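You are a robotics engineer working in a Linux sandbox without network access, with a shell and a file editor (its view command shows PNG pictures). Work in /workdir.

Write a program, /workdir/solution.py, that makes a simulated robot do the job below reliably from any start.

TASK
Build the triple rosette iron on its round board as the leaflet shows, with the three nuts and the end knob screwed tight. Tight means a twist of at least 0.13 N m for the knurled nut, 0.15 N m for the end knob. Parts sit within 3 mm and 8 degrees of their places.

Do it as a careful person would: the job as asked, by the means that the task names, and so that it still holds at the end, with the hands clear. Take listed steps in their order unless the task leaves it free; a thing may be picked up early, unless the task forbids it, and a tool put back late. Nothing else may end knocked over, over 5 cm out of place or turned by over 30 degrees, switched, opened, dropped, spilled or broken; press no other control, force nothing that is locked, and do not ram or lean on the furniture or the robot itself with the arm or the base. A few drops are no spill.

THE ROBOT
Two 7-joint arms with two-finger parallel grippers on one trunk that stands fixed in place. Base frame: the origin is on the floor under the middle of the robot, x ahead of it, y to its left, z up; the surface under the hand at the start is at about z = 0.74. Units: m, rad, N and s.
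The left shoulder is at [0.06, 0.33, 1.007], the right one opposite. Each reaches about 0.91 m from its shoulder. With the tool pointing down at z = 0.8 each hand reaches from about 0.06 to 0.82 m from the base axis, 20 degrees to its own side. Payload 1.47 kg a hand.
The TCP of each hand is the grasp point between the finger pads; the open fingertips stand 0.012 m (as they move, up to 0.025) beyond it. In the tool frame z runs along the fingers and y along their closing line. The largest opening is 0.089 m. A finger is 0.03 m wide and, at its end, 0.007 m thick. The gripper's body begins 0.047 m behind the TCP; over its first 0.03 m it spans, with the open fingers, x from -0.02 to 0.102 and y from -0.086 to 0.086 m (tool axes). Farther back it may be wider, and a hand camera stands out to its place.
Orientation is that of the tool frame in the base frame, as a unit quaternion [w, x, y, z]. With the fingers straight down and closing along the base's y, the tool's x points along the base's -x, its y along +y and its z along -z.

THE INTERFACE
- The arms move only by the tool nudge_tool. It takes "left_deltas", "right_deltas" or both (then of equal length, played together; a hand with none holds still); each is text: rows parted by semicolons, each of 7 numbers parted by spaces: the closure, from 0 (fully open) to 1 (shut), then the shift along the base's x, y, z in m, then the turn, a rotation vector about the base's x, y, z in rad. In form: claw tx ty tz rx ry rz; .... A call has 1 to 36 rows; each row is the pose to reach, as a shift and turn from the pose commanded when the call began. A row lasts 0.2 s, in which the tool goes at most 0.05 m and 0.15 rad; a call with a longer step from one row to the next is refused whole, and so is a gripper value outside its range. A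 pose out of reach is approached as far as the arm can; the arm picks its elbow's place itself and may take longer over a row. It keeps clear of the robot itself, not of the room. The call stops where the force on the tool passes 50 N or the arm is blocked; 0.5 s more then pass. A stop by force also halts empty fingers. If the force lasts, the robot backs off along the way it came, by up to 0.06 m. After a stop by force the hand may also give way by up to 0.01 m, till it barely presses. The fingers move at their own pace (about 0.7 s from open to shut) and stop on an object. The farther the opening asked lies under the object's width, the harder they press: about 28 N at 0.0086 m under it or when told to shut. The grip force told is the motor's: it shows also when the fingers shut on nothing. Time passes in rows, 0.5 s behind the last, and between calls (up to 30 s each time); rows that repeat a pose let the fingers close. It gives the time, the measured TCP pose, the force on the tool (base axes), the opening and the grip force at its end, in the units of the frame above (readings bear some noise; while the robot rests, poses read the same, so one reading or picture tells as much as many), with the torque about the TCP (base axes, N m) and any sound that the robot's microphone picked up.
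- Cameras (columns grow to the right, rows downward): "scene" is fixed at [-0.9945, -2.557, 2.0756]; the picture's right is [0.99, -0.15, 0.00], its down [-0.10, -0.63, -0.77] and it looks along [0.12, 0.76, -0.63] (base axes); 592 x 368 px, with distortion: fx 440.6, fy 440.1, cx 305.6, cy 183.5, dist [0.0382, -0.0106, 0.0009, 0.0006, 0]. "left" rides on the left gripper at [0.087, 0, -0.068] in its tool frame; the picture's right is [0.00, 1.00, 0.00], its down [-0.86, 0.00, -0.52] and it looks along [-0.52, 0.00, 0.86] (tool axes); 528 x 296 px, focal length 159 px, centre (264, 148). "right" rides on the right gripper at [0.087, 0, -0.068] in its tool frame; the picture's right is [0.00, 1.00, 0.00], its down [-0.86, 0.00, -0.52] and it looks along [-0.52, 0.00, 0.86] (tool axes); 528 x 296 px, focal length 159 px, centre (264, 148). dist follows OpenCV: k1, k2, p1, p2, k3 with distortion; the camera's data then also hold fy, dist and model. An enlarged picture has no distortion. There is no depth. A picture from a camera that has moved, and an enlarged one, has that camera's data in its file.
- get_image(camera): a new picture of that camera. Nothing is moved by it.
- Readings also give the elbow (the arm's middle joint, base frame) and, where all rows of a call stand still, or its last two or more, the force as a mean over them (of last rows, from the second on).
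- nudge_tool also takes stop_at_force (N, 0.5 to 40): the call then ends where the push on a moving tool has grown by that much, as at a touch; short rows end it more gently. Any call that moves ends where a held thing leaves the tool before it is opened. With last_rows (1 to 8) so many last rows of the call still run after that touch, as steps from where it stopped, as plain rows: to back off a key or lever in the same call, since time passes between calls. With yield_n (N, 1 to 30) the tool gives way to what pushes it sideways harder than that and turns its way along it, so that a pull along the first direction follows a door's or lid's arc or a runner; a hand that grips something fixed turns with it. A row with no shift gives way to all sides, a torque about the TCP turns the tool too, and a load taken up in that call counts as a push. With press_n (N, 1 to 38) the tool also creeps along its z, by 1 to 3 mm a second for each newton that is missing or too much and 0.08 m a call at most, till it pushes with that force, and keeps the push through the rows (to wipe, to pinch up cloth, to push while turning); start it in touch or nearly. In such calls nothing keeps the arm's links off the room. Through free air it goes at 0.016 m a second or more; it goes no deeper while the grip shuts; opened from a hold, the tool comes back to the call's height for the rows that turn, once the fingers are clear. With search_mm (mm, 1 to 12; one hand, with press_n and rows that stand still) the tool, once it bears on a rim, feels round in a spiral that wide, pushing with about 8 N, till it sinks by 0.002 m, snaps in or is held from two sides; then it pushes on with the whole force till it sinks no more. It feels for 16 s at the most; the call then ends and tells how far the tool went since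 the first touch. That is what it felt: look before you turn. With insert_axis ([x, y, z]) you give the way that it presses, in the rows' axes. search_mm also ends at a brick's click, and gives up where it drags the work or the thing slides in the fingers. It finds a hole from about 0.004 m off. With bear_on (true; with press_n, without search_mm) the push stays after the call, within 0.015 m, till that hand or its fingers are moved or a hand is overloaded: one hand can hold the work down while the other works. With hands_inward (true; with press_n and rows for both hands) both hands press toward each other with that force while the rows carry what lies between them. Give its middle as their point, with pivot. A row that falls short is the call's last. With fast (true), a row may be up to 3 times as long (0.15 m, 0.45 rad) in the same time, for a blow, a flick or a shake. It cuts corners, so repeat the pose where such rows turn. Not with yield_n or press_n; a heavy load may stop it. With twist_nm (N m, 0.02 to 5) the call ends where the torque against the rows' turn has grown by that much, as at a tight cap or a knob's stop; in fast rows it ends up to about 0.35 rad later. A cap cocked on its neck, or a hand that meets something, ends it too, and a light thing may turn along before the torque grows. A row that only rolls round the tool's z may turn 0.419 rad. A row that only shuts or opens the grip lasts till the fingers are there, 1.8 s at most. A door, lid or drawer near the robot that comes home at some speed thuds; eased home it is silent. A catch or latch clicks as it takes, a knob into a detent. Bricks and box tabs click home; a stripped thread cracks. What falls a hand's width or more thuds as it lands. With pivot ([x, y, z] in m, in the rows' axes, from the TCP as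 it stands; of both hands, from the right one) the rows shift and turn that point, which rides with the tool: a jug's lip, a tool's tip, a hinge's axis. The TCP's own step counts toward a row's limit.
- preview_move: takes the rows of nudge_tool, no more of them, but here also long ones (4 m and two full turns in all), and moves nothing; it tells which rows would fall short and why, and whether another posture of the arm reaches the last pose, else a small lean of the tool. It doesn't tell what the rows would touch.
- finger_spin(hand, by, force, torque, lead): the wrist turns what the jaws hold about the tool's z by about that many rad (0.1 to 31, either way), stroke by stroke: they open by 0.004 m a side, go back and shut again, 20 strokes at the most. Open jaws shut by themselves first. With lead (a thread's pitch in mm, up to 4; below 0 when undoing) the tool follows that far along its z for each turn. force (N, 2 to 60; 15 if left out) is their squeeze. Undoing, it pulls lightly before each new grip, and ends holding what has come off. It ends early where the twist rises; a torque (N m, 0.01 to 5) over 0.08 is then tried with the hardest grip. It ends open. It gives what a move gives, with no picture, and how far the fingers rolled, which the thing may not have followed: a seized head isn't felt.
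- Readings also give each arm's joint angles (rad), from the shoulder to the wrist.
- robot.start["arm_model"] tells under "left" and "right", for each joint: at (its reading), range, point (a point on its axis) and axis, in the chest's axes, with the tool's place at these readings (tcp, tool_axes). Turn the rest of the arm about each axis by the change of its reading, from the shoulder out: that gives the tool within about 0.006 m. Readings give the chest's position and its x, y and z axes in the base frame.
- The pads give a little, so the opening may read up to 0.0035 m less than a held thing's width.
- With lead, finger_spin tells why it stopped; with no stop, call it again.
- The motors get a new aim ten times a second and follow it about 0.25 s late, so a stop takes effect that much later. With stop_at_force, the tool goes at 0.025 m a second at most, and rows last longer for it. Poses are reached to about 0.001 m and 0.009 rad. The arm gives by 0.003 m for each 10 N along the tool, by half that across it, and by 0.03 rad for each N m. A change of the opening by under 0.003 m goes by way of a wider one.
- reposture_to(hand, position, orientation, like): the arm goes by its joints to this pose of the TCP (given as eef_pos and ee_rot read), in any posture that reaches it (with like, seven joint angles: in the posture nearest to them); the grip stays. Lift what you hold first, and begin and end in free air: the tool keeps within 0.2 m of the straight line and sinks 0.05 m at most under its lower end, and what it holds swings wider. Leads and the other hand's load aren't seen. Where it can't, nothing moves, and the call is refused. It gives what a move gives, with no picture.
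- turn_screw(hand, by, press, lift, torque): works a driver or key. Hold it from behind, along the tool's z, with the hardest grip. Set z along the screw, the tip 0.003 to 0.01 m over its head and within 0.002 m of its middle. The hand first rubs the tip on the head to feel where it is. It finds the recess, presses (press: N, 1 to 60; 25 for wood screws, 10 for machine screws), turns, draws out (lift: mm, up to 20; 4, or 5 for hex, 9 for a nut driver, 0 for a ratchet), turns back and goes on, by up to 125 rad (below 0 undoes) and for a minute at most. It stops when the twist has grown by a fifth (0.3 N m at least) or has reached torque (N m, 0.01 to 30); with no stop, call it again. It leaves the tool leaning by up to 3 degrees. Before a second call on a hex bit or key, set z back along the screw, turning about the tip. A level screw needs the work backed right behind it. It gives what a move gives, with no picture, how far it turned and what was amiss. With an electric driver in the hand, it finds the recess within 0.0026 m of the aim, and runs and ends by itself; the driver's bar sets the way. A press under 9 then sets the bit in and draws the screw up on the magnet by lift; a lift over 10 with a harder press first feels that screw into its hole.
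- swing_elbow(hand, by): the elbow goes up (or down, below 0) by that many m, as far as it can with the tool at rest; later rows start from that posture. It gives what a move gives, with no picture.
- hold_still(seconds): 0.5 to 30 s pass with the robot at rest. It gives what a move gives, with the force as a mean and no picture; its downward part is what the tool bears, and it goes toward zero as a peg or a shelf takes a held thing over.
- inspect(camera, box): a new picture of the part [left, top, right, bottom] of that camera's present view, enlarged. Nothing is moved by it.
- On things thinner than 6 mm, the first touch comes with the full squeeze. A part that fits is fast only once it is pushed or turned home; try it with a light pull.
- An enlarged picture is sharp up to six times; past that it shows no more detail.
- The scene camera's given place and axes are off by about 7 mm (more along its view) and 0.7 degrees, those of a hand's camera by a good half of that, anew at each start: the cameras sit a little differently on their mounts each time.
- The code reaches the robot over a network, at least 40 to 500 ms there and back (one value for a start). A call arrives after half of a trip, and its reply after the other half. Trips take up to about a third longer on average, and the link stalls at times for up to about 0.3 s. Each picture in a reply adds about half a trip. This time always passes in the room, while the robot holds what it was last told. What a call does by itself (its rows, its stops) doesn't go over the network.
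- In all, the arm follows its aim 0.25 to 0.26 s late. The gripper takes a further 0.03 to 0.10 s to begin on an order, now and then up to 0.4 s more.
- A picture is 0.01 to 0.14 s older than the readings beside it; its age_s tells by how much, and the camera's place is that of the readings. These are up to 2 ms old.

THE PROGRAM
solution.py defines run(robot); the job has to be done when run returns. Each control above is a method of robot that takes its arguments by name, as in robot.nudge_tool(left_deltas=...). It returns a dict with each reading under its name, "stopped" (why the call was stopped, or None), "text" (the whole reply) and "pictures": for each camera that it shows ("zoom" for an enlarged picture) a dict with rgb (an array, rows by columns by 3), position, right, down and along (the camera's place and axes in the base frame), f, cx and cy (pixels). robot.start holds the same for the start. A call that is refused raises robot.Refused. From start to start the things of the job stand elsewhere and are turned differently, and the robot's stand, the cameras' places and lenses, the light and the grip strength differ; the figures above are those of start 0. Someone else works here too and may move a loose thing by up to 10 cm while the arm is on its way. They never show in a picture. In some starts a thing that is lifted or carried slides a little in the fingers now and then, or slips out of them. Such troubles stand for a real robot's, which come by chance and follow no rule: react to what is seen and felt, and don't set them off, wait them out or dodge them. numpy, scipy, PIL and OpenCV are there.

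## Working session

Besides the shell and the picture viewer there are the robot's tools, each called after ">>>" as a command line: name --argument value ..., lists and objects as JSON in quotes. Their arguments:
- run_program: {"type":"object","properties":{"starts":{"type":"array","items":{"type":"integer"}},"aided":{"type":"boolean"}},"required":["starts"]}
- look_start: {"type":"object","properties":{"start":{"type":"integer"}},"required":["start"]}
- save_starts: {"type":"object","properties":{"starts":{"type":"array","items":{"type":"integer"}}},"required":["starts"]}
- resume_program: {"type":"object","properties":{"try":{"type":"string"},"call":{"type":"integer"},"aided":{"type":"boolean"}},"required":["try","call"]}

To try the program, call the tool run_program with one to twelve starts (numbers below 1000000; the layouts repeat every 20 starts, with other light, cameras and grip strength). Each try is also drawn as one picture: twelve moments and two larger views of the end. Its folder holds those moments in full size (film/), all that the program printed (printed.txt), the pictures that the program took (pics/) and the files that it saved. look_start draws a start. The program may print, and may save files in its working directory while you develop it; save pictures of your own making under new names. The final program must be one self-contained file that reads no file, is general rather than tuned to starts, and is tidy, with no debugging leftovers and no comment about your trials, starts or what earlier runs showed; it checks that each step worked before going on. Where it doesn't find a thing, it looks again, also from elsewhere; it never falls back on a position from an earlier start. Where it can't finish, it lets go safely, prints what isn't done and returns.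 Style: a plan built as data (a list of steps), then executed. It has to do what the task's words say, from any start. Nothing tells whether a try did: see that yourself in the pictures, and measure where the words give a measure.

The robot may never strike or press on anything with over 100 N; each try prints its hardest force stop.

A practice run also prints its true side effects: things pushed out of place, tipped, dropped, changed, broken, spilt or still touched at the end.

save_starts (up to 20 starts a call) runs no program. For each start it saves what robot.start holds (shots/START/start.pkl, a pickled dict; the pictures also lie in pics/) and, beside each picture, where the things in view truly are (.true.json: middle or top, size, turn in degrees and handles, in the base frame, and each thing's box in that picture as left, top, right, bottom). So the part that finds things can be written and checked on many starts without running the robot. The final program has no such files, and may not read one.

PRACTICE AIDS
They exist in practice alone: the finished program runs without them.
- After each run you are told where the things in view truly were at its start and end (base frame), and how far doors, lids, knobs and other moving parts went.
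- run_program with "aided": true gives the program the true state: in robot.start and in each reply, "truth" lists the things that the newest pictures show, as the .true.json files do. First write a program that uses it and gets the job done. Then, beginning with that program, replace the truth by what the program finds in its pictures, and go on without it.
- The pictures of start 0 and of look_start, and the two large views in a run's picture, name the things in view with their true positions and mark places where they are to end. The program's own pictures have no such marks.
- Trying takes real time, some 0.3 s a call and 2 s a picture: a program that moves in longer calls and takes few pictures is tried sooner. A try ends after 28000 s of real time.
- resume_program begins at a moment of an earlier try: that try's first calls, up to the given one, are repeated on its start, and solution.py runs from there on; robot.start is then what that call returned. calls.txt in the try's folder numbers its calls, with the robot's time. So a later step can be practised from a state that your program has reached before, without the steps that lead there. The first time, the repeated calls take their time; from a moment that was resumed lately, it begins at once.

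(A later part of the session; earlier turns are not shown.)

>>> run_program --starts '[126,129,131,133,134,135,136,137,138,139]' --aided true

```text
start 126: the program ran to its end; ended at 1241 s after 594 calls; force stops 0; side effects: none; picture: runs/026_start126/film.png
truly, at the start (base frame, m): rosette board middle [0.605, 0.037, 0.754], turned -90.0 degrees; heart batter mould middle [0.751, 0.305, 0.759], turned -97.0 degrees; flower batter mould middle [0.502, 0.199, 0.759], turned 2.0 degrees; clover batter mould middle [0.623, 0.213, 0.759], turned -78.0 degrees; three-armed stem middle [0.676, -0.26, 0.812], turned 7.0 degrees; heat guard middle [0.54, -0.145, 0.747], turned 38.0 degrees; wooden grip middle [0.464, -0.133, 0.78], turned 19.0 degrees; knurled nut middle [0.418, 0.111, 0.747], turned -82.0 degrees; knurled nut middle [0.442, 0.0, 0.747], turned 68.0 degrees; knurled nut middle [0.387, -0.05, 0.747], turned 51.0 degrees; end knob middle [0.507, -0.265, 0.75], turned -68.0 degrees; piston rod middle [0.555, -0.408, 0.798], turned 90.0 degrees; pump spring middle [0.635, -0.41, 0.762], turned 90.0 degrees; pump lid middle [0.535, -0.53, 0.751], turned -90.0 degrees; pump body middle [0.645, -0.53, 0.806], turned -90.0 degrees; guide bush middle [0.42, -0.59, 0.751], turned 90.0 degrees
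truly, at the end (base frame, m): rosette board middle [0.605, 0.037, 0.754], turned -90.0 degrees; heart batter mould middle [0.656, 0.037, 0.78], turned -88.0 degrees; flower batter mould middle [0.579, 0.084, 0.78], turned -31.0 degrees; clover batter mould middle [0.578, -0.009, 0.78], turned -89.0 degrees; three-armed stem middle [0.599, 0.048, 0.857], turned 31.0 degrees; heat guard middle [0.605, 0.038, 0.834], turned -24.0 degrees; wooden grip middle [0.606, 0.037, 0.881], turned 34.0 degrees; knurled nut middle [0.659, 0.037, 0.796], turned 156.0 degrees; knurled nut middle [0.579, 0.084, 0.796], turned 76.0 degrees; knurled nut middle [0.578, -0.009, 0.796], turned 33.0 degrees; end knob middle [0.605, 0.037, 0.931], turned -6.0 degrees; rosette iron leaflet middle [0.893, -0.044, 0.873], turned -95.0 degrees; guide bush middle [0.42, -0.59, 0.751], turned 90.0 degrees; piston rod middle [0.555, -0.408, 0.798], turned 90.0 degrees; pump lid middle [0.535, -0.53, 0.751], turned -90.0 degrees

start 129: the program ran to its end; ended at 3397 s after 1518 calls; force stops 0; side effects: none; picture: runs/026_start129/film.png
truly, at the start (base frame, m): rosette board middle [0.59, 0.024, 0.754], turned -102.0 degrees; heart batter mould middle [0.599, 0.211, 0.759], turned 64.0 degrees; flower batter mould middle [0.777, 0.282, 0.759], turned -148.0 degrees; clover batter mould middle [0.498, 0.225, 0.759], turned 147.0 degrees; three-armed stem middle [0.412, -0.171, 0.812], turned -89.0 degrees; heat guard middle [0.54, -0.304, 0.747], turned -109.0 degrees; wooden grip middle [0.634, -0.213, 0.78], turned 147.0 degrees; knurled nut middle [0.687, 0.252, 0.747], turned -148.0 degrees; knurled nut middle [0.421, 0.081, 0.747], turned 88.0 degrees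; knurled nut middle [0.54, -0.223, 0.747], turned -42.0 degrees; end knob middle [0.594, -0.128, 0.75], turned -109.0 degrees; thumb nut middle [0.53, 0.505, 0.75], turned 90.0 degrees; end bush middle [0.6, 0.505, 0.745], turned 101.0 degrees; end bush middle [0.67, 0.505, 0.745], turned 90.0 degrees; piston rod middle [0.555, -0.408, 0.798], turned 90.0 degrees; pump spring middle [0.635, -0.41, 0.762], turned 90.0 degrees
truly, at the end (base frame, m): rosette board middle [0.593, 0.024, 0.754], turned -102.0 degrees; heart batter mould middle [0.643, 0.012, 0.78], turned -102.0 degrees; flower batter mould middle [0.579, 0.075, 0.78], turned -164.0 degrees; clover batter mould middle [0.556, -0.015, 0.78], turned 171.0 degrees; three-armed stem middle [0.605, 0.021, 0.857], turned -103.0 degrees; heat guard middle [0.54, -0.304, 0.747], turned -109.0 degrees; wooden grip middle [0.634, -0.213, 0.78], turned 147.0 degrees; knurled nut middle [0.579, 0.075, 0.796], turned 169.0 degrees; knurled nut middle [0.646, 0.011, 0.796], turned 177.0 degrees; knurled nut middle [0.556, -0.014, 0.797], turned -147.0 degrees; end knob middle [0.594, -0.128, 0.75], turned -109.0 degrees; rosette iron leaflet middle [0.844, -0.103, 0.873], turned -86.0 degrees; guide bush middle [0.42, -0.59, 0.751], turned 90.0 degrees; pump lid middle [0.535, -0.53, 0.751], turned -90.0 degrees; piston rod middle [0.555, -0.408, 0.798], turned 90.0 degrees
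stopping, as it went wrong too often; not done: screw a nut tight on the clover mould's stud; slide the heat guard down the rod; slide the wooden grip down the rod; screw the end knob tight on the rod

start 131: the program ran to its end; ended at 1316 s after 580 calls; force stops 0; side effects: none; picture: runs/026_start131/film.png
truly, at the start (base frame, m): rosette board middle [0.496, -0.022, 0.754], turned -80.0 degrees; heart batter mould middle [0.289, 0.092, 0.759], turned -167.0 degrees; flower batter mould middle [0.676, 0.273, 0.759], turned -76.0 degrees; clover batter mould middle [0.389, 0.21, 0.759], turned -99.0 degrees; three-armed stem middle [0.502, -0.237, 0.812], turned -92.0 degrees; heat guard middle [0.382, -0.288, 0.747], turned 157.0 degrees; wooden grip middle [0.361, -0.186, 0.78], turned -164.0 degrees; knurled nut middle [0.571, 0.241, 0.747], turned -27.0 degrees; knurled nut middle [0.331, -0.118, 0.747], turned 55.0 degrees; knurled nut middle [0.347, -0.359, 0.747], turned -30.0 degrees; end knob middle [0.559, -0.41, 0.75], turned -154.0 degrees; piston rod middle [0.455, -0.458, 0.798], turned 90.0 degrees; rosette iron leaflet middle [0.777, -0.039, 0.873], turned -103.0 degrees; pump spring middle [0.535, -0.46, 0.762], turned 90.0 degrees
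truly, at the end (base frame, m): rosette board middle [0.494, -0.023, 0.754], turned -81.0 degrees; heart batter mould middle [0.545, -0.014, 0.78], turned -83.0 degrees; flower batter mould middle [0.461, 0.022, 0.78], turned -82.0 degrees; clover batter mould middle [0.475, -0.071, 0.78], turned -80.0 degrees; three-armed stem middle [0.507, -0.019, 0.857], turned -81.0 degrees; heat guard middle [0.495, -0.021, 0.834], turned 65.0 degrees; wooden grip middle [0.495, -0.021, 0.881], turned -155.0 degrees; knurled nut middle [0.548, -0.013, 0.796], turned -157.0 degrees; knurled nut middle [0.475, -0.071, 0.796], turned 14.0 degrees; knurled nut middle [0.461, 0.022, 0.796], turned -61.0 degrees; end knob middle [0.559, -0.41, 0.75], turned -154.0 degrees; rosette iron leaflet middle [0.777, -0.039, 0.873], turned -103.0 degrees; docker frame middle [0.5, 0.624, 0.842], turned -90.0 degrees; wheel spacer middle [0.375, 0.52, 0.745], turned 134.0 degrees; wheel spacer middle [0.375, 0.58, 0.745], turned 123.0 degrees; thumb nut middle [0.43, 0.455, 0.75], turned 90.0 degrees
stopping, as it went wrong too often; not done: screw the end knob tight on the rod

start 133: the program ran to its end; ended at 1299 s after 595 calls; force stops 0; side effects: none; picture: runs/026_start133/film.png
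truly, at the start (base frame, m): rosette board middle [0.511, -0.065, 0.754], turned -73.0 degrees; heart batter mould middle [0.446, 0.151, 0.759], turned -82.0 degrees; flower batter mould middle [0.569, 0.122, 0.759], turned -36.0 degrees; clover batter mould middle [0.309, 0.08, 0.759], turned 138.0 degrees; three-armed stem middle [0.569, -0.285, 0.812], turned -70.0 degrees; heat guard middle [0.31, -0.014, 0.747], turned -154.0 degrees; wooden grip middle [0.426, -0.301, 0.78], turned -13.0 degrees; knurled nut middle [0.374, 0.22, 0.747], turned 59.0 degrees; knurled nut middle [0.349, -0.128, 0.747], turned 76.0 degrees; knurled nut middle [0.421, -0.392, 0.747], turned -67.0 degrees; end knob middle [0.37, -0.266, 0.75], turned -110.0 degrees; piston rod middle [0.455, -0.508, 0.798], turned 90.0 degrees; pump spring middle [0.535, -0.51, 0.762], turned 90.0 degrees; pump body middle [0.545, -0.63, 0.806], turned -90.0 degrees; pump lid middle [0.435, -0.63, 0.751], turned -90.0 degrees; guide bush middle [0.32, -0.69, 0.751], turned 90.0 degrees
truly, at the end (base frame, m): rosette board middle [0.511, -0.066, 0.754], turned -74.0 degrees; heart batter mould middle [0.561, -0.051, 0.78], turned -71.0 degrees; flower batter mould middle [0.473, -0.029, 0.78], turned -72.0 degrees; clover batter mould middle [0.499, -0.118, 0.78], turned 109.0 degrees; three-armed stem middle [0.523, -0.062, 0.857], turned -73.0 degrees; heat guard middle [0.512, -0.066, 0.834], turned -135.0 degrees; wooden grip middle [0.512, -0.066, 0.881], turned 20.0 degrees; knurled nut middle [0.564, -0.05, 0.796], turned -61.0 degrees; knurled nut middle [0.473, -0.029, 0.796], turned 61.0 degrees; knurled nut middle [0.499, -0.118, 0.796], turned 8.0 degrees; end knob middle [0.512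, -0.066, 0.931], turned -47.0 degrees; rosette iron leaflet middle [0.801, -0.014, 0.873], turned -94.0 degrees; docker frame middle [0.5, 0.574, 0.842], turned -90.0 degrees; wheel spacer middle [0.375, 0.47, 0.745], turned 134.0 degrees; thumb nut middle [0.43, 0.405, 0.75], turned 90.0 degrees; end bush middle [0.5, 0.405, 0.745], turned 101.0 degrees

start 134: the program ran to its end; ended at 1493 s after 702 calls; force stops 0; side effects: none; picture: runs/026_start134/film.png
truly, at the start (base frame, m): rosette board middle [0.523, -0.025, 0.754], turned -74.0 degrees; heart batter mould middle [0.34, 0.196, 0.759], turned 127.0 degrees; flower batter mould middle [0.553, 0.172, 0.759], turned -172.0 degrees; clover batter mould middle [0.465, 0.197, 0.759], turned 37.0 degrees; three-armed stem middle [0.614, -0.263, 0.812], turned -59.0 degrees; heat guard middle [0.399, -0.195, 0.747], turned -100.0 degrees; wooden grip middle [0.488, -0.191, 0.78], turned -65.0 degrees; knurled nut middle [0.308, -0.024, 0.747], turned -162.0 degrees; knurled nut middle [0.348, 0.049, 0.747], turned -116.0 degrees; knurled nut middle [0.405, -0.295, 0.747], turned 77.0 degrees; end knob middle [0.327, -0.354, 0.75], turned -56.0 degrees; piston rod middle [0.455, -0.458, 0.798], turned 90.0 degrees; pump spring middle [0.535, -0.46, 0.762], turned 90.0 degrees; rosette iron leaflet middle [0.765, 0.086, 0.873], turned -92.0 degrees; pump body middle [0.545, -0.58, 0.806], turned -90.0 degrees; pump lid middle [0.435, -0.58, 0.751], turned -90.0 degrees
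truly, at the end (base frame, m): rosette board middle [0.523, -0.024, 0.754], turned -74.0 degrees; heart batter mould middle [0.572, -0.009, 0.78], turned -77.0 degrees; flower batter mould middle [0.485, 0.015, 0.78], turned 165.0 degrees; clover batter mould middle [0.509, -0.075, 0.78], turned 16.0 degrees; three-armed stem middle [0.534, -0.02, 0.857], turned -74.0 degrees; heat guard middle [0.523, -0.023, 0.834], turned -83.0 degrees; wooden grip middle [0.523, -0.023, 0.881], turned -41.0 degrees; knurled nut middle [0.509, -0.075, 0.796], turned -164.0 degrees; knurled nut middle [0.485, 0.015, 0.796], turned -159.0 degrees; knurled nut middle [0.575, -0.008, 0.796], turned -127.0 degrees; end knob middle [0.523, -0.023, 0.931], turned 3.0 degrees; rosette iron leaflet middle [0.765, 0.086, 0.873], turned -92.0 degrees; docker frame middle [0.5, 0.624, 0.842], turned -90.0 degrees; wheel spacer middle [0.375, 0.52, 0.745], turned 134.0 degrees; wheel spacer middle [0.375, 0.58, 0.745], turned 123.0 degrees; thumb nut middle [0.43, 0.455, 0.75], turned 90.0 degrees

start 135: the program ran to its end; ended at 1338 s after 618 calls; force stops 0; side effects: none; picture: runs/026_start135/film.png
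truly, at the start (base frame, m): rosette board middle [0.466, -0.087, 0.754], turned -72.0 degrees; heart batter mould middle [0.269, -0.012, 0.759], turned -80.0 degrees; flower batter mould middle [0.343, 0.095, 0.759], turned 122.0 degrees; clover batter mould middle [0.506, 0.173, 0.759], turned -48.0 degrees; three-armed stem middle [0.485, -0.355, 0.812], turned -172.0 degrees; heat guard middle [0.389, -0.256, 0.747], turned -5.0 degrees; wooden grip middle [0.362, -0.411, 0.78], turned 86.0 degrees; knurled nut middle [0.416, 0.117, 0.747], turned -113.0 degrees; knurled nut middle [0.308, -0.154, 0.747], turned 95.0 degrees; knurled nut middle [0.263, -0.102, 0.747], turned 48.0 degrees; end knob middle [0.297, -0.399, 0.75], turned 59.0 degrees; piston rod middle [0.405, -0.508, 0.798], turned 90.0 degrees; rosette iron leaflet middle [0.751, -0.066, 0.873], turned -94.0 degrees; pump spring middle [0.485, -0.51, 0.762], turned 90.0 degrees; pump body middle [0.495, -0.63, 0.806], turned -90.0 degrees; pump lid middle [0.385, -0.63, 0.751], turned -90.0 degrees
truly, at the end (base frame, m): rosette board middle [0.465, -0.087, 0.754], turned -73.0 degrees; heart batter mould middle [0.514, -0.073, 0.78], turned -75.0 degrees; flower batter mould middle [0.427, -0.05, 0.78], turned 111.0 degrees; clover batter mould middle [0.452, -0.139, 0.78], turned -71.0 degrees; three-armed stem middle [0.462, -0.098, 0.857], turned 167.0 degrees; heat guard middle [0.465, -0.087, 0.834], turned 12.0 degrees; wooden grip middle [0.465, -0.086, 0.881], turned 138.0 degrees; knurled nut middle [0.517, -0.072, 0.796], turned 138.0 degrees; knurled nut middle [0.452, -0.139, 0.796], turned 111.0 degrees; knurled nut middle [0.427, -0.05, 0.796], turned 35.0 degrees; end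 knob middle [0.465, -0.087, 0.931], turned 93.0 degrees; docker frame middle [0.45, 0.574, 0.842], turned -90.0 degrees; rosette iron leaflet middle [0.751, -0.066, 0.873], turned -94.0 degrees; wheel spacer middle [0.325, 0.47, 0.745], turned 134.0 degrees; wheel spacer middle [0.325, 0.53, 0.745], turned 123.0 degrees; thumb nut middle [0.38, 0.405, 0.75], turned 90.0 degrees

start 136: the program ran to its end; ended at 1269 s after 585 calls; force stops 0; side effects: none; picture: runs/026_start136/film.png
truly, at the start (base frame, m): rosette board middle [0.494, -0.126, 0.754], turned -83.0 degrees; heart batter mould middle [0.385, 0.039, 0.759], turned -91.0 degrees; flower batter mould middle [0.642, 0.15, 0.759], turned 98.0 degrees; clover batter mould middle [0.559, 0.076, 0.759], turned -90.0 degrees; three-armed stem middle [0.558, -0.342, 0.812], turned -79.0 degrees; heat guard middle [0.309, -0.251, 0.747], turned -81.0 degrees; wooden grip middle [0.426, -0.282, 0.78], turned -58.0 degrees; knurled nut middle [0.317, -0.075, 0.747], turned 87.0 degrees; knurled nut middle [0.296, -0.142, 0.747], turned 62.0 degrees; knurled nut middle [0.304, -0.357, 0.747], turned 54.0 degrees; end knob middle [0.414, -0.347, 0.75], turned -100.0 degrees; piston rod middle [0.455, -0.558, 0.798], turned 90.0 degrees; pump spring middle [0.535, -0.56, 0.762], turned 90.0 degrees; pump body middle [0.545, -0.68, 0.806], turned -90.0 degrees; pump lid middle [0.435, -0.68, 0.751], turned -90.0 degrees
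truly, at the end (base frame, m): rosette board middle [0.495, -0.126, 0.754], turned -84.0 degrees; heart batter mould middle [0.546, -0.121, 0.78], turned -86.0 degrees; flower batter mould middle [0.465, -0.082, 0.78], turned 96.0 degrees; clover batter mould middle [0.473, -0.174, 0.78], turned -82.0 degrees; three-armed stem middle [0.507, -0.124, 0.857], turned -85.0 degrees; heat guard middle [0.496, -0.126, 0.834], turned -77.0 degrees; wooden grip middle [0.496, -0.126, 0.881], turned -53.0 degrees; knurled nut middle [0.549, -0.121, 0.796], turned -2.0 degrees; knurled nut middle [0.465, -0.082, 0.796], turned 94.0 degrees; knurled nut middle [0.473, -0.174, 0.796], turned 81.0 degrees; end knob middle [0.495, -0.126, 0.931], turned -49.0 degrees; rosette iron leaflet middle [0.809, -0.167, 0.873], turned -89.0 degrees; wheel spacer middle [0.375, 0.48, 0.745], turned 123.0 degrees; wheel spacer middle [0.375, 0.42, 0.745], turned 134.0 degrees; thumb nut middle [0.43, 0.355, 0.75], turned 90.0 degrees; end bush middle [0.5, 0.355, 0.745], turned 101.0 degrees

start 137: the program ran to its end; ended at 1317 s after 566 calls; force stops 0; side effects: none; picture: runs/026_start137/film.png
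truly, at the start (base frame, m): rosette board middle [0.545, -0.074, 0.754], turned -79.0 degrees; heart batter mould middle [0.548, 0.104, 0.759], turned -84.0 degrees; flower batter mould middle [0.492, 0.206, 0.759], turned -87.0 degrees; clover batter mould middle [0.644, 0.188, 0.759], turned 99.0 degrees; three-armed stem middle [0.637, -0.316, 0.812], turned -102.0 degrees; heat guard middle [0.461, -0.26, 0.747], turned -112.0 degrees; wooden grip middle [0.417, -0.334, 0.78], turned 64.0 degrees; knurled nut middle [0.372, 0.068, 0.747], turned 97.0 degrees; knurled nut middle [0.336, -0.081, 0.747], turned 34.0 degrees; knurled nut middle [0.33, -0.316, 0.747], turned 2.0 degrees; end knob middle [0.581, -0.446, 0.75], turned -34.0 degrees; piston rod middle [0.505, -0.508, 0.798], turned 90.0 degrees; pump spring middle [0.585, -0.51, 0.762], turned 90.0 degrees; pump lid middle [0.485, -0.63, 0.751], turned -90.0 degrees; pump body middle [0.595, -0.63, 0.806], turned -90.0 degrees; guide bush middle [0.37, -0.69, 0.751], turned 90.0 degrees
truly, at the end (base frame, m): rosette board middle [0.545, -0.074, 0.754], turned -80.0 degrees; heart batter mould middle [0.596, -0.066, 0.78], turned -79.0 degrees; flower batter mould middle [0.512, -0.034, 0.78], turned -139.0 degrees; clover batter mould middle [0.528, -0.125, 0.78], turned 98.0 degrees; three-armed stem middle [0.558, -0.073, 0.857], turned -80.0 degrees; heat guard middle [0.546, -0.075, 0.834], turned -103.0 degrees; wooden grip middle [0.546, -0.075, 0.881], turned 105.0 degrees; knurled nut middle [0.599, -0.065, 0.796], turned 1.0 degrees; knurled nut middle [0.512, -0.034, 0.796], turned 72.0 degrees; knurled nut middle [0.528, -0.125, 0.796], turned 97.0 degrees; end knob middle [0.531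, -0.473, 0.75], turned -30.0 degrees; rosette iron leaflet middle [0.847, -0.172, 0.873], turned -100.0 degrees; docker frame middle [0.55, 0.574, 0.842], turned -90.0 degrees; wheel spacer middle [0.425, 0.47, 0.745], turned 134.0 degrees; wheel spacer middle [0.425, 0.53, 0.745], turned 123.0 degrees; wheel spacer middle [0.425, 0.59, 0.745], turned 112.0 degrees
stopping, as it went wrong too often; not done: screw the end knob tight on the rod

start 138: the program ran to its end; ended at 1265 s after 590 calls; force stops 0; side effects: none; picture: runs/026_start138/film.png
truly, at the start (base frame, m): rosette board middle [0.614, -0.054, 0.754], turned 177.0 degrees; heart batter mould middle [0.712, 0.18, 0.759], turned -130.0 degrees; flower batter mould middle [0.617, 0.149, 0.759], turned -51.0 degrees; clover batter mould middle [0.446, 0.004, 0.759], turned -66.0 degrees; three-armed stem middle [0.643, -0.262, 0.812], turned -156.0 degrees; heat guard middle [0.515, -0.352, 0.747], turned -131.0 degrees; wooden grip middle [0.499, -0.275, 0.78], turned 72.0 degrees; knurled nut middle [0.392, 0.107, 0.747], turned 55.0 degrees; knurled nut middle [0.467, -0.067, 0.747], turned 93.0 degrees; knurled nut middle [0.526, -0.201, 0.747], turned -85.0 degrees; end knob middle [0.418, -0.208, 0.75], turned -151.0 degrees; piston rod middle [0.555, -0.508, 0.798], turned 90.0 degrees; pump spring middle [0.635, -0.51, 0.762], turned 90.0 degrees; thumb nut middle [0.53, 0.405, 0.75], turned 90.0 degrees; end bush middle [0.6, 0.405, 0.745], turned 101.0 degrees; pump lid middle [0.535, -0.63, 0.751], turned -90.0 degrees
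truly, at the end (base frame, m): rosette board middle [0.615, -0.053, 0.754], turned 176.0 degrees; heart batter mould middle [0.613, -0.104, 0.78], turned -180.0 degrees; flower batter mould middle [0.664, -0.03, 0.78], turned -64.0 degrees; clover batter mould middle [0.571, -0.025, 0.78], turned -95.0 degrees; three-armed stem middle [0.626, -0.049, 0.857], turned -63.0 degrees; heat guard middle [0.616, -0.054, 0.834], turned -152.0 degrees; wooden grip middle [0.616, -0.054, 0.881], turned 100.0 degrees; knurled nut middle [0.571, -0.025, 0.796], turned -12.0 degrees; knurled nut middle [0.664, -0.03, 0.796], turned -19.0 degrees; knurled nut middle [0.613, -0.107, 0.796], turned -57.0 degrees; end knob middle [0.616, -0.054, 0.931], turned -108.0 degrees; rosette iron leaflet middle [0.848, -0.147, 0.873], turned -86.0 degrees; wheel spacer middle [0.475, 0.47, 0.745], turned 134.0 degrees; thumb nut middle [0.53, 0.405, 0.75], turned 90.0 degrees

start 139: the program ran to its end; ended at 1325 s after 662 calls; force stops 0; side effects: none; picture: runs/026_start139/film.png
truly, at the start (base frame, m): rosette board middle [0.612, -0.051, 0.754], turned 164.0 degrees; heart batter mould middle [0.382, 0.035, 0.759], turned 78.0 degrees; flower batter mould middle [0.604, 0.224, 0.759], turned -5.0 degrees; clover batter mould middle [0.727, 0.144, 0.759], turned -115.0 degrees; three-armed stem middle [0.473, -0.306, 0.812], turned -94.0 degrees; heat guard middle [0.409, -0.467, 0.747], turned 179.0 degrees; wooden grip middle [0.735, -0.32, 0.78], turned 96.0 degrees; knurled nut middle [0.474, 0.103, 0.747], turned 75.0 degrees; knurled nut middle [0.453, -0.112, 0.747], turned -166.0 degrees; knurled nut middle [0.434, -0.162, 0.747], turned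 -151.0 degrees; end knob middle [0.628, -0.377, 0.75], turned 92.0 degrees; piston rod middle [0.555, -0.508, 0.798], turned 90.0 degrees; pump spring middle [0.635, -0.51, 0.762], turned 90.0 degrees; pump lid middle [0.535, -0.63, 0.751], turned -90.0 degrees; pump body middle [0.645, -0.63, 0.806], turned -90.0 degrees
truly, at the end (base frame, m): rosette board middle [0.613, -0.051, 0.754], turned 164.0 degrees; heart batter mould middle [0.6, -0.099, 0.78], turned 164.0 degrees; flower batter mould middle [0.666, -0.038, 0.78], turned -15.0 degrees; clover batter mould middle [0.575, -0.012, 0.78], turned -106.0 degrees; three-armed stem middle [0.624, -0.048, 0.857], turned -76.0 degrees; heat guard middle [0.613, -0.051, 0.834], turned -166.0 degrees; wooden grip middle [0.613, -0.051, 0.881], turned 127.0 degrees; knurled nut middle [0.599, -0.103, 0.796], turned 75.0 degrees; knurled nut middle [0.666, -0.038, 0.796], turned -53.0 degrees; knurled nut middle [0.575, -0.012, 0.796], turned 160.0 degrees; end knob middle [0.612, -0.051, 0.931], turned 153.0 degrees; rosette iron leaflet middle [0.888, 0.019, 0.873], turned -89.0 degrees; wheel spacer middle [0.475, 0.47, 0.745], turned 134.0 degrees; wheel spacer middle [0.475, 0.53, 0.745], turned 123.0 degrees; docker frame middle [0.6, 0.574, 0.842], turned -90.0 degrees; wheel spacer middle [0.475, 0.59, 0.745], turned 112.0 degrees
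```

```bash
cd /workdir/runs; grep -h -c . 026_start129/log.txt; for r in 026_*; do echo "== $r"; grep -E "TROUBLE|LOST|found again|set aside|stopped" $r/log.txt | cut -c1-170 | head -14; done
```

```text
715
== 026_start126
[67 121s] stopped stopped in row 5 (left hand): the force on the tool changed by as much as was asked; the commanded pose now lies on the row's line, as far along as th
[86 146s] stopped stopped in row 6 (left hand): the force on the tool changed by as much as was asked; the commanded pose now lies on the row's line, as far along as th
[108 176s] stopped stopped in row 6 (left hand): the force on the tool changed by as much as was asked; the commanded pose now lies on the row's line, as far along as th
[132 218s] stopped stopped in row 7 (right hand): the force on the tool changed by as much as was asked; the commanded pose now lies on the row's line, as far along as t
[159 266s] stopped stopped in row 4 (left hand): the force on the tool changed by as much as was asked; the commanded pose now lies on the row's line, as far along as th
[233 462s] play 13 {'twist_nm': 0.11} [0.661  0.0365 0.82  ] 0.4543 -0.01 0.022 28.2 stopped in row 8 ( [(167.0, 0.796)]
[238 469s] play 23 {'twist_nm': 0.21000000000000002} [0.6615 0.0367 0.8191] 0.214 -0.02 0.0229 27.9 stopped in row 9 ( [(155.0, 0.796)]
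[261 504s] stopped stopped in row 4 (left hand): the force on the tool changed by as much as was asked; the commanded pose now lies on the row's line, as far along as th
[351 708s] play 13 {'twist_nm': 0.11} [0.5819 0.0823 0.8198] 0.2337 -0.01 0.0219 28.3 stopped in row 6 ( [(86.0, 0.796)]
[356 717s] play 23 {'twist_nm': 0.21000000000000002} [0.5805 0.0833 0.82  ] 0.4157 -0.03 0.0219 28.2 stopped in row 14  [(75.0, 0.796)]
[380 756s] stopped stopped in row 4 (right hand): the force on the tool changed by as much as was asked; the commanded pose now lies on the row's line, as far along as t
[474 970s] play 13 {'twist_nm': 0.11} [ 0.5803 -0.0086  0.8192] 0.0725 -0.04 0.022 29.0 stopped in row 5 ( [(44.0, 0.796)]
[479 978s] play 23 {'twist_nm': 0.21000000000000002} [ 0.5785 -0.0082  0.82  ] 0.3131 -0.04 0.0222 28.2 stopped in row 12  [(32.0, 0.796)]
[503 1017s] stopped stopped in row 29 (right hand): the force on the tool changed by as much as was asked; the commanded pose now lies on the row's line, as far along as 
== 026_start129
[69 154s] stopped stopped in row 7 (left hand): the force on the tool changed by as much as was asked; the commanded pose now lies on the row's line, as far along as th
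[93 199s] stopped stopped in row 6 (left hand): the force on the tool changed by as much as was asked; the commanded pose now lies on the row's line, as far along as th
[113 234s] stopped stopped in row 5 (left hand): the force on the tool changed by as much as was asked; the commanded pose now lies on the row's line, as far along as th
[136 284s] stopped stopped in row 7 (right hand): the force on the tool changed by as much as was asked; the commanded pose now lies on the row's line, as far along as t
[159 330s] stopped stopped in row 5 (right hand): the force on the tool changed by as much as was asked; the commanded pose now lies on the row's line, as far along as t
[257 596s] play 13 {'twist_nm': 0.11} [0.6454 0.0133 0.8196] 0.0538 0.0 0.0221 28.1 stopped in row 5 ( [(-171.0, 0.796)]
[262 606s] play 23 {'twist_nm': 0.21000000000000002} [0.6459 0.0122 0.8199] 0.288 -0.02 0.022 27.9 stopped in row 11  [(177.0, 0.796)]
[287 660s] stopped stopped in row 4 (left hand): the force on the tool changed by as much as was asked; the commanded pose now lies on the row's line, as far along as th
[409 955s] play 13 {'twist_nm': 0.11} [0.5764 0.0741 0.8195] 0.532 -0.03 0.0228 28.3 stopped in row 9 ( [(180.0, 0.796)]
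[414 967s] play 23 {'twist_nm': 0.21000000000000002} [0.5767 0.0747 0.8191] 0.4613 -0.08 0.0218 28.1 stopped in row 15  [(168.0, 0.796)]
[435 1010s] LOST nut [ 0.5473 -0.1261  0.8174] 0.013 stopped in row 10 (right hand): the held thing left the tool; the commanded pose is now the measured one
[435 1010s] TROUBLE screw a nut tight on the clover mould's stud: the nut is not where it was
[438 1014s] found again nut [ 0.5382 -0.2174  0.74  ] -0.0
[460 1057s] stopped stopped in row 3 (right hand): the force on the tool changed by as much as was asked; the commanded pose now lies on the row's line, as far along as t
== 026_start131
[67 141s] stopped stopped in row 6 (left hand): the force on the tool changed by as much as was asked; the commanded pose now lies on the row's line, as far along as th
[90 181s] stopped stopped in row 6 (left hand): the force on the tool changed by as much as was asked; the commanded pose now lies on the row's line, as far along as th
[112 219s] stopped stopped in row 6 (left hand): the force on the tool changed by as much as was asked; the commanded pose now lies on the row's line, as far along as th
[139 271s] stopped stopped in row 8 (right hand): the force on the tool changed by as much as was asked; the commanded pose now lies on the row's line, as far along as t
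[163 319s] stopped stopped in row 5 (left hand): the force on the tool changed by as much as was asked; the commanded pose now lies on the row's line, as far along as th
[277 583s] play 13 {'twist_nm': 0.11} [ 0.551  -0.012   0.8193] 0.6064 -0.01 0.0231 22.1 stopped in row 9 ( [(-144.0, 0.796)]
[285 602s] play 23 {'twist_nm': 0.21000000000000002} [ 0.5489 -0.0145  0.8197] 0.0592 -0.03 0.022 21.4 stopped in row 6 ( [(-158.0, 0.796)]
[312 656s] stopped stopped in row 4 (right hand): the force on the tool changed by as much as was asked; the commanded pose now lies on the row's line, as far along as t
[402 894s] play 13 {'twist_nm': 0.11} [0.4619 0.0206 0.8189] 0.2091 -0.05 0.0217 21.9 stopped in row 6 ( [(-50.0, 0.796)]
[407 904s] play 23 {'twist_nm': 0.21000000000000002} [0.4634 0.0211 0.8188] 0.4206 -0.05 0.0218 21.8 stopped in row 14  [(-61.0, 0.796)]
[433 949s] stopped stopped in row 5 (right hand): the force on the tool changed by as much as was asked; the commanded pose now lies on the row's line, as far along as t
[507 1166s] play 13 {'twist_nm': 0.11} [ 0.4786 -0.0719  0.8187] 0.5424 -0.04 0.0217 21.7 stopped in row 9 ( [(27.0, 0.796)]
[515 1186s] play 23 {'twist_nm': 0.21000000000000002} [ 0.4764 -0.0719  0.8195] 0.1821 -0.06 0.0221 22.3 stopped in row 8 ( [(13.0, 0.796)]
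[541 1233s] stopped stopped in row 6 (right hand): the force on the tool changed by as much as was asked; the commanded pose now lies on the row's line, as far along as t
== 026_start133
[66 123s] stopped stopped in row 6 (left hand): the force on the tool changed by as much as was asked; the commanded pose now lies on the row's line, as far along as th
[89 155s] stopped stopped in row 6 (left hand): the force on the tool changed by as much as was asked; the commanded pose now lies on the row's line, as far along as th
[115 201s] stopped stopped in row 6 (right hand): the force on the tool changed by as much as was asked; the commanded pose now lies on the row's line, as far along as t
[136 233s] stopped stopped in row 7 (right hand): the force on the tool changed by as much as was asked; the commanded pose now lies on the row's line, as far along as t
[161 276s] stopped stopped in row 4 (left hand): the force on the tool changed by as much as was asked; the commanded pose now lies on the row's line, as far along as th
[251 495s] play 13 {'twist_nm': 0.11} [ 0.5645 -0.0501  0.8204] 0.1711 -0.07 0.022 28.0 stopped in row 6 ( [(-51.0, 0.796)]
[256 504s] play 23 {'twist_nm': 0.21000000000000002} [ 0.5649 -0.0511  0.8187] 0.4175 -0.03 0.0221 27.7 stopped in row 14  [(-64.0, 0.796)]
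[284 548s] stopped stopped in row 4 (left hand): the force on the tool changed by as much as was asked; the commanded pose now lies on the row's line, as far along as th
[362 755s] play 13 {'twist_nm': 0.11} [ 0.4729 -0.027   0.819 ] 0.3019 -0.08 0.022 27.4 stopped in row 7 ( [(71.0, 0.796)]
[367 765s] play 23 {'twist_nm': 0.21000000000000002} [ 0.4738 -0.0273  0.8187] 0.5306 -0.01 0.0222 27.6 stopped in row 17  [(59.0, 0.796)]
[395 814s] stopped stopped in row 3 (right hand): the force on the tool changed by as much as was asked; the commanded pose now lies on the row's line, as far along as t
[477 1026s] play 13 {'twist_nm': 0.11} [ 0.4986 -0.1169  0.8186] 0.1501 -0.03 0.022 27.7 stopped in row 6 ( [(19.0, 0.796)]
[482 1034s] play 23 {'twist_nm': 0.21000000000000002} [ 0.4983 -0.1167  0.8187] 0.3974 -0.04 0.0221 27.7 stopped in row 14  [(6.0, 0.796)]
[510 1087s] stopped stopped in row 29 (left hand): the force on the tool changed by as much as was asked; the commanded pose now lies on the row's line, as far along as t
== 026_start134
[66 131s] stopped stopped in row 6 (left hand): the force on the tool changed by as much as was asked; the commanded pose now lies on the row's line, as far along as th
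[90 167s] stopped stopped in row 5 (left hand): the force on the tool changed by as much as was asked; the commanded pose now lies on the row's line, as far along as th
[114 204s] stopped stopped in row 6 (left hand): the force on the tool changed by as much as was asked; the commanded pose now lies on the row's line, as far along as th
[130 235s] LOST stem [ 0.5748 -0.1785  0.8417] 0.0001 stopped in row 12 (right hand): the held thing left the tool; the commanded pose is now the measured one
[130 235s] TROUBLE set the stem over the three studs: the stem is not where it was
[133 239s] found again stem [ 0.5848 -0.2106  0.7401] 0.6083
[155 274s] stopped stopped in row 7 (right hand): the force on the tool changed by as much as was asked; the commanded pose now lies on the row's line, as far along as t
[162 290s] TROUBLE screw a nut tight on the heart mould's stud: the nut is not where it was
[165 295s] found again nut [ 0.346  -0.0028  0.7401] -0.0
[185 337s] stopped stopped in row 4 (right hand): the force on the tool changed by as much as was asked; the commanded pose now lies on the row's line, as far along as t
[311 601s] play 13 {'twist_nm': 0.11} [ 0.5772 -0.0096  0.8198] 0.244 -0.03 0.022 28.2 stopped in row 6 ( [(-116.0, 0.796)]
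[316 610s] play 23 {'twist_nm': 0.21000000000000002} [ 0.5778 -0.0101  0.8189] 0.448 -0.02 0.0218 27.9 stopped in row 15  [(-127.0, 0.796)]
[342 653s] stopped stopped in row 4 (right hand): the force on the tool changed by as much as was asked; the commanded pose now lies on the row's line, as far along as t
[456 904s] play 13 {'twist_nm': 0.11} [0.4858 0.0137 0.8188] 0.1815 -0.03 0.022 27.8 stopped in row 6 ( [(-149.0, 0.796)]
== 026_start135
[68 130s] stopped stopped in row 6 (left hand): the force on the tool changed by as much as was asked; the commanded pose now lies on the row's line, as far along as th
[91 161s] stopped stopped in row 6 (left hand): the force on the tool changed by as much as was asked; the commanded pose now lies on the row's line, as far along as th
[113 194s] stopped stopped in row 7 (left hand): the force on the tool changed by as much as was asked; the commanded pose now lies on the row's line, as far along as th
[137 236s] stopped stopped in row 7 (right hand): the force on the tool changed by as much as was asked; the commanded pose now lies on the row's line, as far along as t
[162 279s] stopped stopped in row 5 (left hand): the force on the tool changed by as much as was asked; the commanded pose now lies on the row's line, as far along as th
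[272 512s] play 13 {'twist_nm': 0.11} [ 0.5195 -0.0706  0.8193] 0.4731 -0.06 0.0223 25.0 stopped in row 8 ( [(150.0, 0.796)]
[280 528s] play 23 {'twist_nm': 0.21000000000000002} [ 0.5186 -0.0711  0.8199] 0.0682 -0.03 0.0221 25.0 stopped in row 6 ( [(137.0, 0.796)]
[306 568s] stopped stopped in row 4 (left hand): the force on the tool changed by as much as was asked; the commanded pose now lies on the row's line, as far along as th
[380 771s] play 13 {'twist_nm': 0.11} [ 0.4277 -0.0503  0.8193] 0.1375 -0.04 0.0219 24.6 stopped in row 6 ( [(46.0, 0.796)]
[385 779s] play 23 {'twist_nm': 0.21000000000000002} [ 0.4281 -0.0492  0.8191] 0.3779 0.0 0.0221 25.4 stopped in row 13  [(34.0, 0.796)]
[412 823s] stopped stopped in row 4 (right hand): the force on the tool changed by as much as was asked; the commanded pose now lies on the row's line, as far along as t
[486 1024s] play 13 {'twist_nm': 0.11} [ 0.4535 -0.1379  0.818 ] 0.2382 0.01 0.0223 24.9 stopped in row 6 ( [(123.0, 0.796)]
[491 1033s] play 23 {'twist_nm': 0.21000000000000002} [ 0.4536 -0.1371  0.8189] 0.4817 -0.05 0.022 24.7 stopped in row 16  [(110.0, 0.796)]
[518 1085s] stopped stopped in row 29 (left hand): the force on the tool changed by as much as was asked; the commanded pose now lies on the row's line, as far along as t
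== 026_start136
[71 129s] stopped stopped in row 6 (left hand): the force on the tool changed by as much as was asked; the commanded pose now lies on the row's line, as far along as th
[93 161s] stopped stopped in row 6 (left hand): the force on the tool changed by as much as was asked; the commanded pose now lies on the row's line, as far along as th
[115 192s] stopped stopped in row 6 (left hand): the force on the tool changed by as much as was asked; the commanded pose now lies on the row's line, as far along as th
[135 228s] stopped stopped in row 7 (right hand): the force on the tool changed by as much as was asked; the commanded pose now lies on the row's line, as far along as t
[160 273s] stopped stopped in row 5 (left hand): the force on the tool changed by as much as was asked; the commanded pose now lies on the row's line, as far along as th
[250 488s] play 13 {'twist_nm': 0.11} [ 0.5481 -0.1209  0.8196] 0.1746 -0.04 0.0222 26.9 stopped in row 6 ( [(10.0, 0.796)]
[255 498s] play 23 {'twist_nm': 0.21000000000000002} [ 0.5478 -0.1218  0.8193] 0.4247 -0.02 0.0221 26.8 stopped in row 15  [(-2.0, 0.796)]
[281 537s] stopped stopped in row 4 (left hand): the force on the tool changed by as much as was asked; the commanded pose now lies on the row's line, as far along as th
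[351 729s] play 13 {'twist_nm': 0.11} [ 0.4637 -0.0832  0.8192] 0.5693 -0.05 0.0218 27.2 stopped in row 9 ( [(106.0, 0.796)]
[356 737s] play 23 {'twist_nm': 0.21000000000000002} [ 0.465  -0.0815  0.8204] 0.2224 0.0 0.0223 27.0 stopped in row 9 ( [(93.0, 0.796)]
[373 759s] set aside nut [0.45   0.06   0.7403]
[377 771s] stopped stopped in row 5 (left hand): the force on the tool changed by as much as was asked; the commanded pose now lies on the row's line, as far along as th
[399 812s] stopped stopped in row 4 (right hand): the force on the tool changed by as much as was asked; the commanded pose now lies on the row's line, as far along as t
[465 1001s] play 13 {'twist_nm': 0.11} [ 0.4721 -0.1743  0.8192] 0.5763 -0.08 0.0222 26.9 stopped in row 9 ( [(93.0, 0.796)]
== 026_start137
[66 142s] stopped stopped in row 7 (left hand): the force on the tool changed by as much as was asked; the commanded pose now lies on the row's line, as far along as th
[90 184s] stopped stopped in row 6 (left hand): the force on the tool changed by as much as was asked; the commanded pose now lies on the row's line, as far along as th
[116 230s] stopped stopped in row 6 (left hand): the force on the tool changed by as much as was asked; the commanded pose now lies on the row's line, as far along as th
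[143 284s] stopped stopped in row 7 (right hand): the force on the tool changed by as much as was asked; the commanded pose now lies on the row's line, as far along as t
[164 328s] stopped stopped in row 4 (left hand): the force on the tool changed by as much as was asked; the commanded pose now lies on the row's line, as far along as th
[238 548s] play 13 {'twist_nm': 0.11} [ 0.599  -0.0655  0.8212] 0.1536 0.0 0.0221 28.1 stopped in row 6 ( [(14.0, 0.796)]
[243 559s] play 23 {'twist_nm': 0.21000000000000002} [ 0.5987 -0.0655  0.8193] 0.423 0.03 0.0218 28.1 stopped in row 14  [(1.0, 0.796)]
[266 601s] stopped stopped in row 4 (left hand): the force on the tool changed by as much as was asked; the commanded pose now lies on the row's line, as far along as th
[336 815s] play 13 {'twist_nm': 0.11} [ 0.5137 -0.0344  0.8194] 0.383 -0.05 0.0219 28.0 stopped in row 7 ( [(85.0, 0.796)]
[341 827s] play 23 {'twist_nm': 0.21000000000000002} [ 0.5134 -0.0332  0.8187] 0.6378 -0.03 0.0221 27.9 stopped in row 20  [(72.0, 0.796)]
[368 875s] stopped stopped in row 5 (left hand): the force on the tool changed by as much as was asked; the commanded pose now lies on the row's line, as far along as th
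[494 1162s] play 13 {'twist_nm': 0.11} [ 0.5281 -0.1247  0.8205] 0.3564 -0.06 0.0218 28.2 stopped in row 7 ( [(109.0, 0.796)]
[499 1173s] play 23 {'twist_nm': 0.21000000000000002} [ 0.5279 -0.1248  0.8189] 0.5909 -0.08 0.0219 27.8 stopped in row 18  [(97.0, 0.796)]
[527 1228s] stopped stopped in row 29 (left hand): the force on the tool changed by as much as was asked; the commanded pose now lies on the row's line, as far along as t
== 026_start138
[69 130s] stopped stopped in row 6 (left hand): the force on the tool changed by as much as was asked; the commanded pose now lies on the row's line, as far along as th
[95 166s] stopped stopped in row 6 (left hand): the force on the tool changed by as much as was asked; the commanded pose now lies on the row's line, as far along as th
[119 207s] stopped stopped in row 6 (right hand): the force on the tool changed by as much as was asked; the commanded pose now lies on the row's line, as far along as t
[141 240s] stopped stopped in row 7 (right hand): the force on the tool changed by as much as was asked; the commanded pose now lies on the row's line, as far along as t
[166 277s] stopped stopped in row 4 (right hand): the force on the tool changed by as much as was asked; the commanded pose now lies on the row's line, as far along as t
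[260 499s] play 13 {'twist_nm': 0.11} [ 0.6119 -0.1074  0.8195] 0.2106 -0.04 0.0217 28.0 stopped in row 7 ( [(-45.0, 0.796)]
[265 508s] play 23 {'twist_nm': 0.21000000000000002} [ 0.6112 -0.1071  0.819 ] 0.4622 -0.03 0.0219 27.9 stopped in row 15  [(-58.0, 0.796)]
[293 557s] stopped stopped in row 4 (left hand): the force on the tool changed by as much as was asked; the commanded pose now lies on the row's line, as far along as th
[371 759s] play 13 {'twist_nm': 0.11} [ 0.6632 -0.0305  0.8202] 0.1782 0.0 0.0219 27.7 stopped in row 6 ( [(-7.0, 0.796)]
[376 768s] play 23 {'twist_nm': 0.21000000000000002} [ 0.6644 -0.0302  0.819 ] 0.421 -0.04 0.0219 27.6 stopped in row 15  [(-20.0, 0.796)]
[401 807s] stopped stopped in row 5 (left hand): the force on the tool changed by as much as was asked; the commanded pose now lies on the row's line, as far along as th
[475 1003s] play 13 {'twist_nm': 0.11} [ 0.5705 -0.0241  0.8204] 0.48 -0.07 0.0219 27.9 stopped in row 8 ( [(0.0, 0.796)]
[480 1011s] play 23 {'twist_nm': 0.21000000000000002} [ 0.5709 -0.0248  0.8199] 0.2235 -0.02 0.0227 27.8 stopped in row 9 ( [(-13.0, 0.796)]
[506 1059s] stopped stopped in row 29 (right hand): the force on the tool changed by as much as was asked; the commanded pose now lies on the row's line, as far along as 
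== 026_start139
[70 127s] stopped stopped in row 5 (left hand): the force on the tool changed by as much as was asked; the commanded pose now lies on the row's line, as far along as th
[89 155s] stopped stopped in row 6 (left hand): the force on the tool changed by as much as was asked; the commanded pose now lies on the row's line, as far along as th
[113 188s] stopped stopped in row 6 (left hand): the force on the tool changed by as much as was asked; the commanded pose now lies on the row's line, as far along as th
[136 228s] stopped stopped in row 8 (right hand): the force on the tool changed by as much as was asked; the commanded pose now lies on the row's line, as far along as t
[162 269s] stopped stopped in row 3 (right hand): the force on the tool changed by as much as was asked; the commanded pose now lies on the row's line, as far along as t
[277 506s] play 13 {'twist_nm': 0.11} [ 0.6    -0.1034  0.8194] 0.4298 -0.06 0.0229 27.6 stopped in row 8 ( [(87.0, 0.796)]
[282 514s] play 23 {'twist_nm': 0.21000000000000002} [ 0.6006 -0.1028  0.8192] 0.457 0.01 0.0219 27.8 stopped in row 15  [(74.0, 0.796)]
[305 550s] stopped stopped in row 5 (right hand): the force on the tool changed by as much as was asked; the commanded pose now lies on the row's line, as far along as t
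[383 755s] play 13 {'twist_nm': 0.11} [ 0.666  -0.039   0.8208] 0.1475 -0.11 0.0221 27.6 stopped in row 6 ( [(-42.0, 0.796)]
[388 764s] play 23 {'twist_nm': 0.21000000000000002} [ 0.6665 -0.0404  0.8191] 0.4033 0.04 0.0218 28.1 stopped in row 14  [(-55.0, 0.796)]
[414 804s] stopped stopped in row 4 (right hand): the force on the tool changed by as much as was asked; the commanded pose now lies on the row's line, as far along as t
[540 1052s] play 13 {'twist_nm': 0.11} [ 0.5762 -0.0121  0.8201] 0.2031 -0.05 0.0222 27.6 stopped in row 6 ( [(172.0, 0.796)]
[545 1060s] play 23 {'twist_nm': 0.21000000000000002} [ 0.5764 -0.0118  0.819 ] 0.4456 -0.09 0.0223 27.9 stopped in row 15  [(159.0, 0.796)]
[575 1112s] stopped stopped in row 30 (right hand): the force on the tool changed by as much as was asked; the commanded pose now lies on the row's line, as far along as 
```

```bash
cd /workdir/runs; for r in 026_*; do echo "== $r"; grep -E "TROUBLE|LOST|found again" $r/log.txt | cut -c1-130 | sed 's/screw \(a nut\|the end knob\) tight//' | head -9; done
```

```text
== 026_start126
== 026_start129
[435 1010s] LOST nut [ 0.5473 -0.1261  0.8174] 0.013 stopped in row 10 (right hand): the held thing left the tool; the commanded p
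[435 1010s] TROUBLE  on the clover mould's stud: the nut is not where it was
[438 1014s] found again nut [ 0.5382 -0.2174  0.74  ] -0.0
[462 1060s] TROUBLE  on the clover mould's stud: the nut stops 4 mm too high
[475 1083s] TROUBLE  on the clover mould's stud: the nut stops 3 mm too high
[766 1801s] TROUBLE  on the clover mould's stud: the nut's thread does not come to an end
[1018 2362s] TROUBLE  on the clover mould's stud: the nut's thread does not come to an end
[1266 2912s] TROUBLE  on the clover mould's stud: the nut's thread does not come to an end
[1515 3383s] TROUBLE  on the clover mould's stud: the nut's thread does not come to an end
== 026_start131
[543 1235s] TROUBLE slide the heat guard down the rod: the heat guard stops 91 mm too high
[577 1302s] TROUBLE  on the rod: no hand can take the end knob
[577 1302s] TROUBLE  on the rod: no hand can take the end knob
[577 1302s] TROUBLE  on the rod: no hand can take the end knob
[577 1302s] TROUBLE  on the rod: no hand can take the end knob
[577 1302s] TROUBLE  on the rod: no hand can take the end knob
[577 1302s] TROUBLE  on the rod: no hand can take the end knob
[577 1302s] TROUBLE  on the rod: no hand can take the end knob
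== 026_start133
== 026_start134
[130 235s] LOST stem [ 0.5748 -0.1785  0.8417] 0.0001 stopped in row 12 (right hand): the held thing left the tool; the commanded 
[130 235s] TROUBLE set the stem over the three studs: the stem is not where it was
[133 239s] found again stem [ 0.5848 -0.2106  0.7401] 0.6083
[162 290s] TROUBLE  on the heart mould's stud: the nut is not where it was
[165 295s] found again nut [ 0.346  -0.0028  0.7401] -0.0
== 026_start135
== 026_start136
== 026_start137
[560 1297s] TROUBLE  on the rod: the end knob is not where it was
[563 1304s] found again end knob [ 0.5306 -0.4733  0.7402] -0.0
[563 1304s] TROUBLE  on the rod: no hand can take the end knob
[563 1304s] TROUBLE  on the rod: no hand can take the end knob
[563 1304s] TROUBLE  on the rod: no hand can take the end knob
[563 1304s] TROUBLE  on the rod: no hand can take the end knob
[563 1304s] TROUBLE  on the rod: no hand can take the end knob
[563 1304s] TROUBLE  on the rod: no hand can take the end knob
== 026_start138
== 026_start139
```

```bash
cd /workdir/runs; awk -F'[][ ]' '$2>=435 && $2<=560' 026_start129/log.txt | cut -c1-150 | sed "s/{'twist_nm': \([0-9.]*\)}/\1/" | awk 'NR<16 || NR%4==0' | head -40
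```

```text
[435 1010s] LOST nut [ 0.5473 -0.1261  0.8174] 0.013 stopped in row 10 (right hand): the held thing left the tool; the commanded pose is now the measu
[435 1010s] TROUBLE screw a nut tight on the clover mould's stud: the nut is not where it was
[438 1014s] found again nut [ 0.5382 -0.2174  0.74  ] -0.0
[438 1014s] grasp nut right 3.927 0.0
[441 1020s] measure 104 nut 0.7066 [ 0.5399 -0.2161  0.74  ] 0.0 2.113
[443 1022s] measure 105 nut 0.6793 [ 0.5401 -0.2152  0.74  ] 0.0 0.8377
[448 1033s] grip 0.0219 22.4 [-0.3708  0.1383  0.7357]
[449 1033s] measure 106 nut 0.7191 [ 0.5399 -0.2156  0.74  ] 0.0 0.3946
[453 1044s] board 107 0.6067 [0.5911 0.0253 0.74  ] -0.2303 [-1.6783  0.9753]
[454 1044s] held 108 0.6905 0.7689 [-0.1125 -0.0023  0.2485] [-0.0002  0.0083 -0.    ]
[460 1057s] stopped stopped in row 3 (right hand): the force on the tool changed by as much as was asked; the commanded pose now lies on the row's lin
[460 1057s] insert [ 0.9062 -0.3785 10.5553] [0.2 1.3 0.9]
[461 1057s] held 109 0.7452 0.7343 [-0.0468 -0.0274  0.1901] [-0.0002  0.006  -0.    ]
[462 1060s] TROUBLE screw a nut tight on the clover mould's stud: the nut stops 4 mm too high
[466 1068s] board 110 0.6213 [0.5909 0.0251 0.74  ] -0.2318 [-0.1625 -0.1802]
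[467 1068s] held 111 0.7548 0.7679 [-0.0983 -0.0309 -0.0634] [-0.0001  0.0046 -0.    ]
[475 1083s] TROUBLE screw a nut tight on the clover mould's stud: the nut stops 3 mm too high
[483 1101s] insert [ 0.1076  0.202  10.2454] [ 0.2 -0.2  1.2]
[493 1132s] play 29 0.13 [ 0.5537 -0.0141  0.8196] 0.6625 0.02 0.0313 0.1  [(31.0, 0.797)]
[505 1182s] play 29 0.13 [ 0.5544 -0.014   0.8196] 0.6585 -0.02 0.0318 0.1  [(153.0, 0.797)]
[517 1232s] play 29 0.13 [ 0.5537 -0.0147  0.8198] 0.6585 0.0 0.031 0.1  [(-78.0, 0.797)]
[527 1270s] fitted 117 clover mould 0.534 [ 0.7204 -0.1608  0.7173] -1.0221
[535 1287s] fitted 119 clover mould 0.5366 [ 1.2403 -0.3753  0.493 ] -0.6951
[543 1306s] fitted 121 clover mould 0.5217 [ 1.1542 -0.1722  0.2806] -0.4101
[551 1324s] fitted 123 clover mould 0.5418 [ 1.2844 -0.4217  1.1317] 0.3154
[559 1341s] fitted 125 clover mould 0.5414 [0.6409 0.0042 0.8836] 0.627
```

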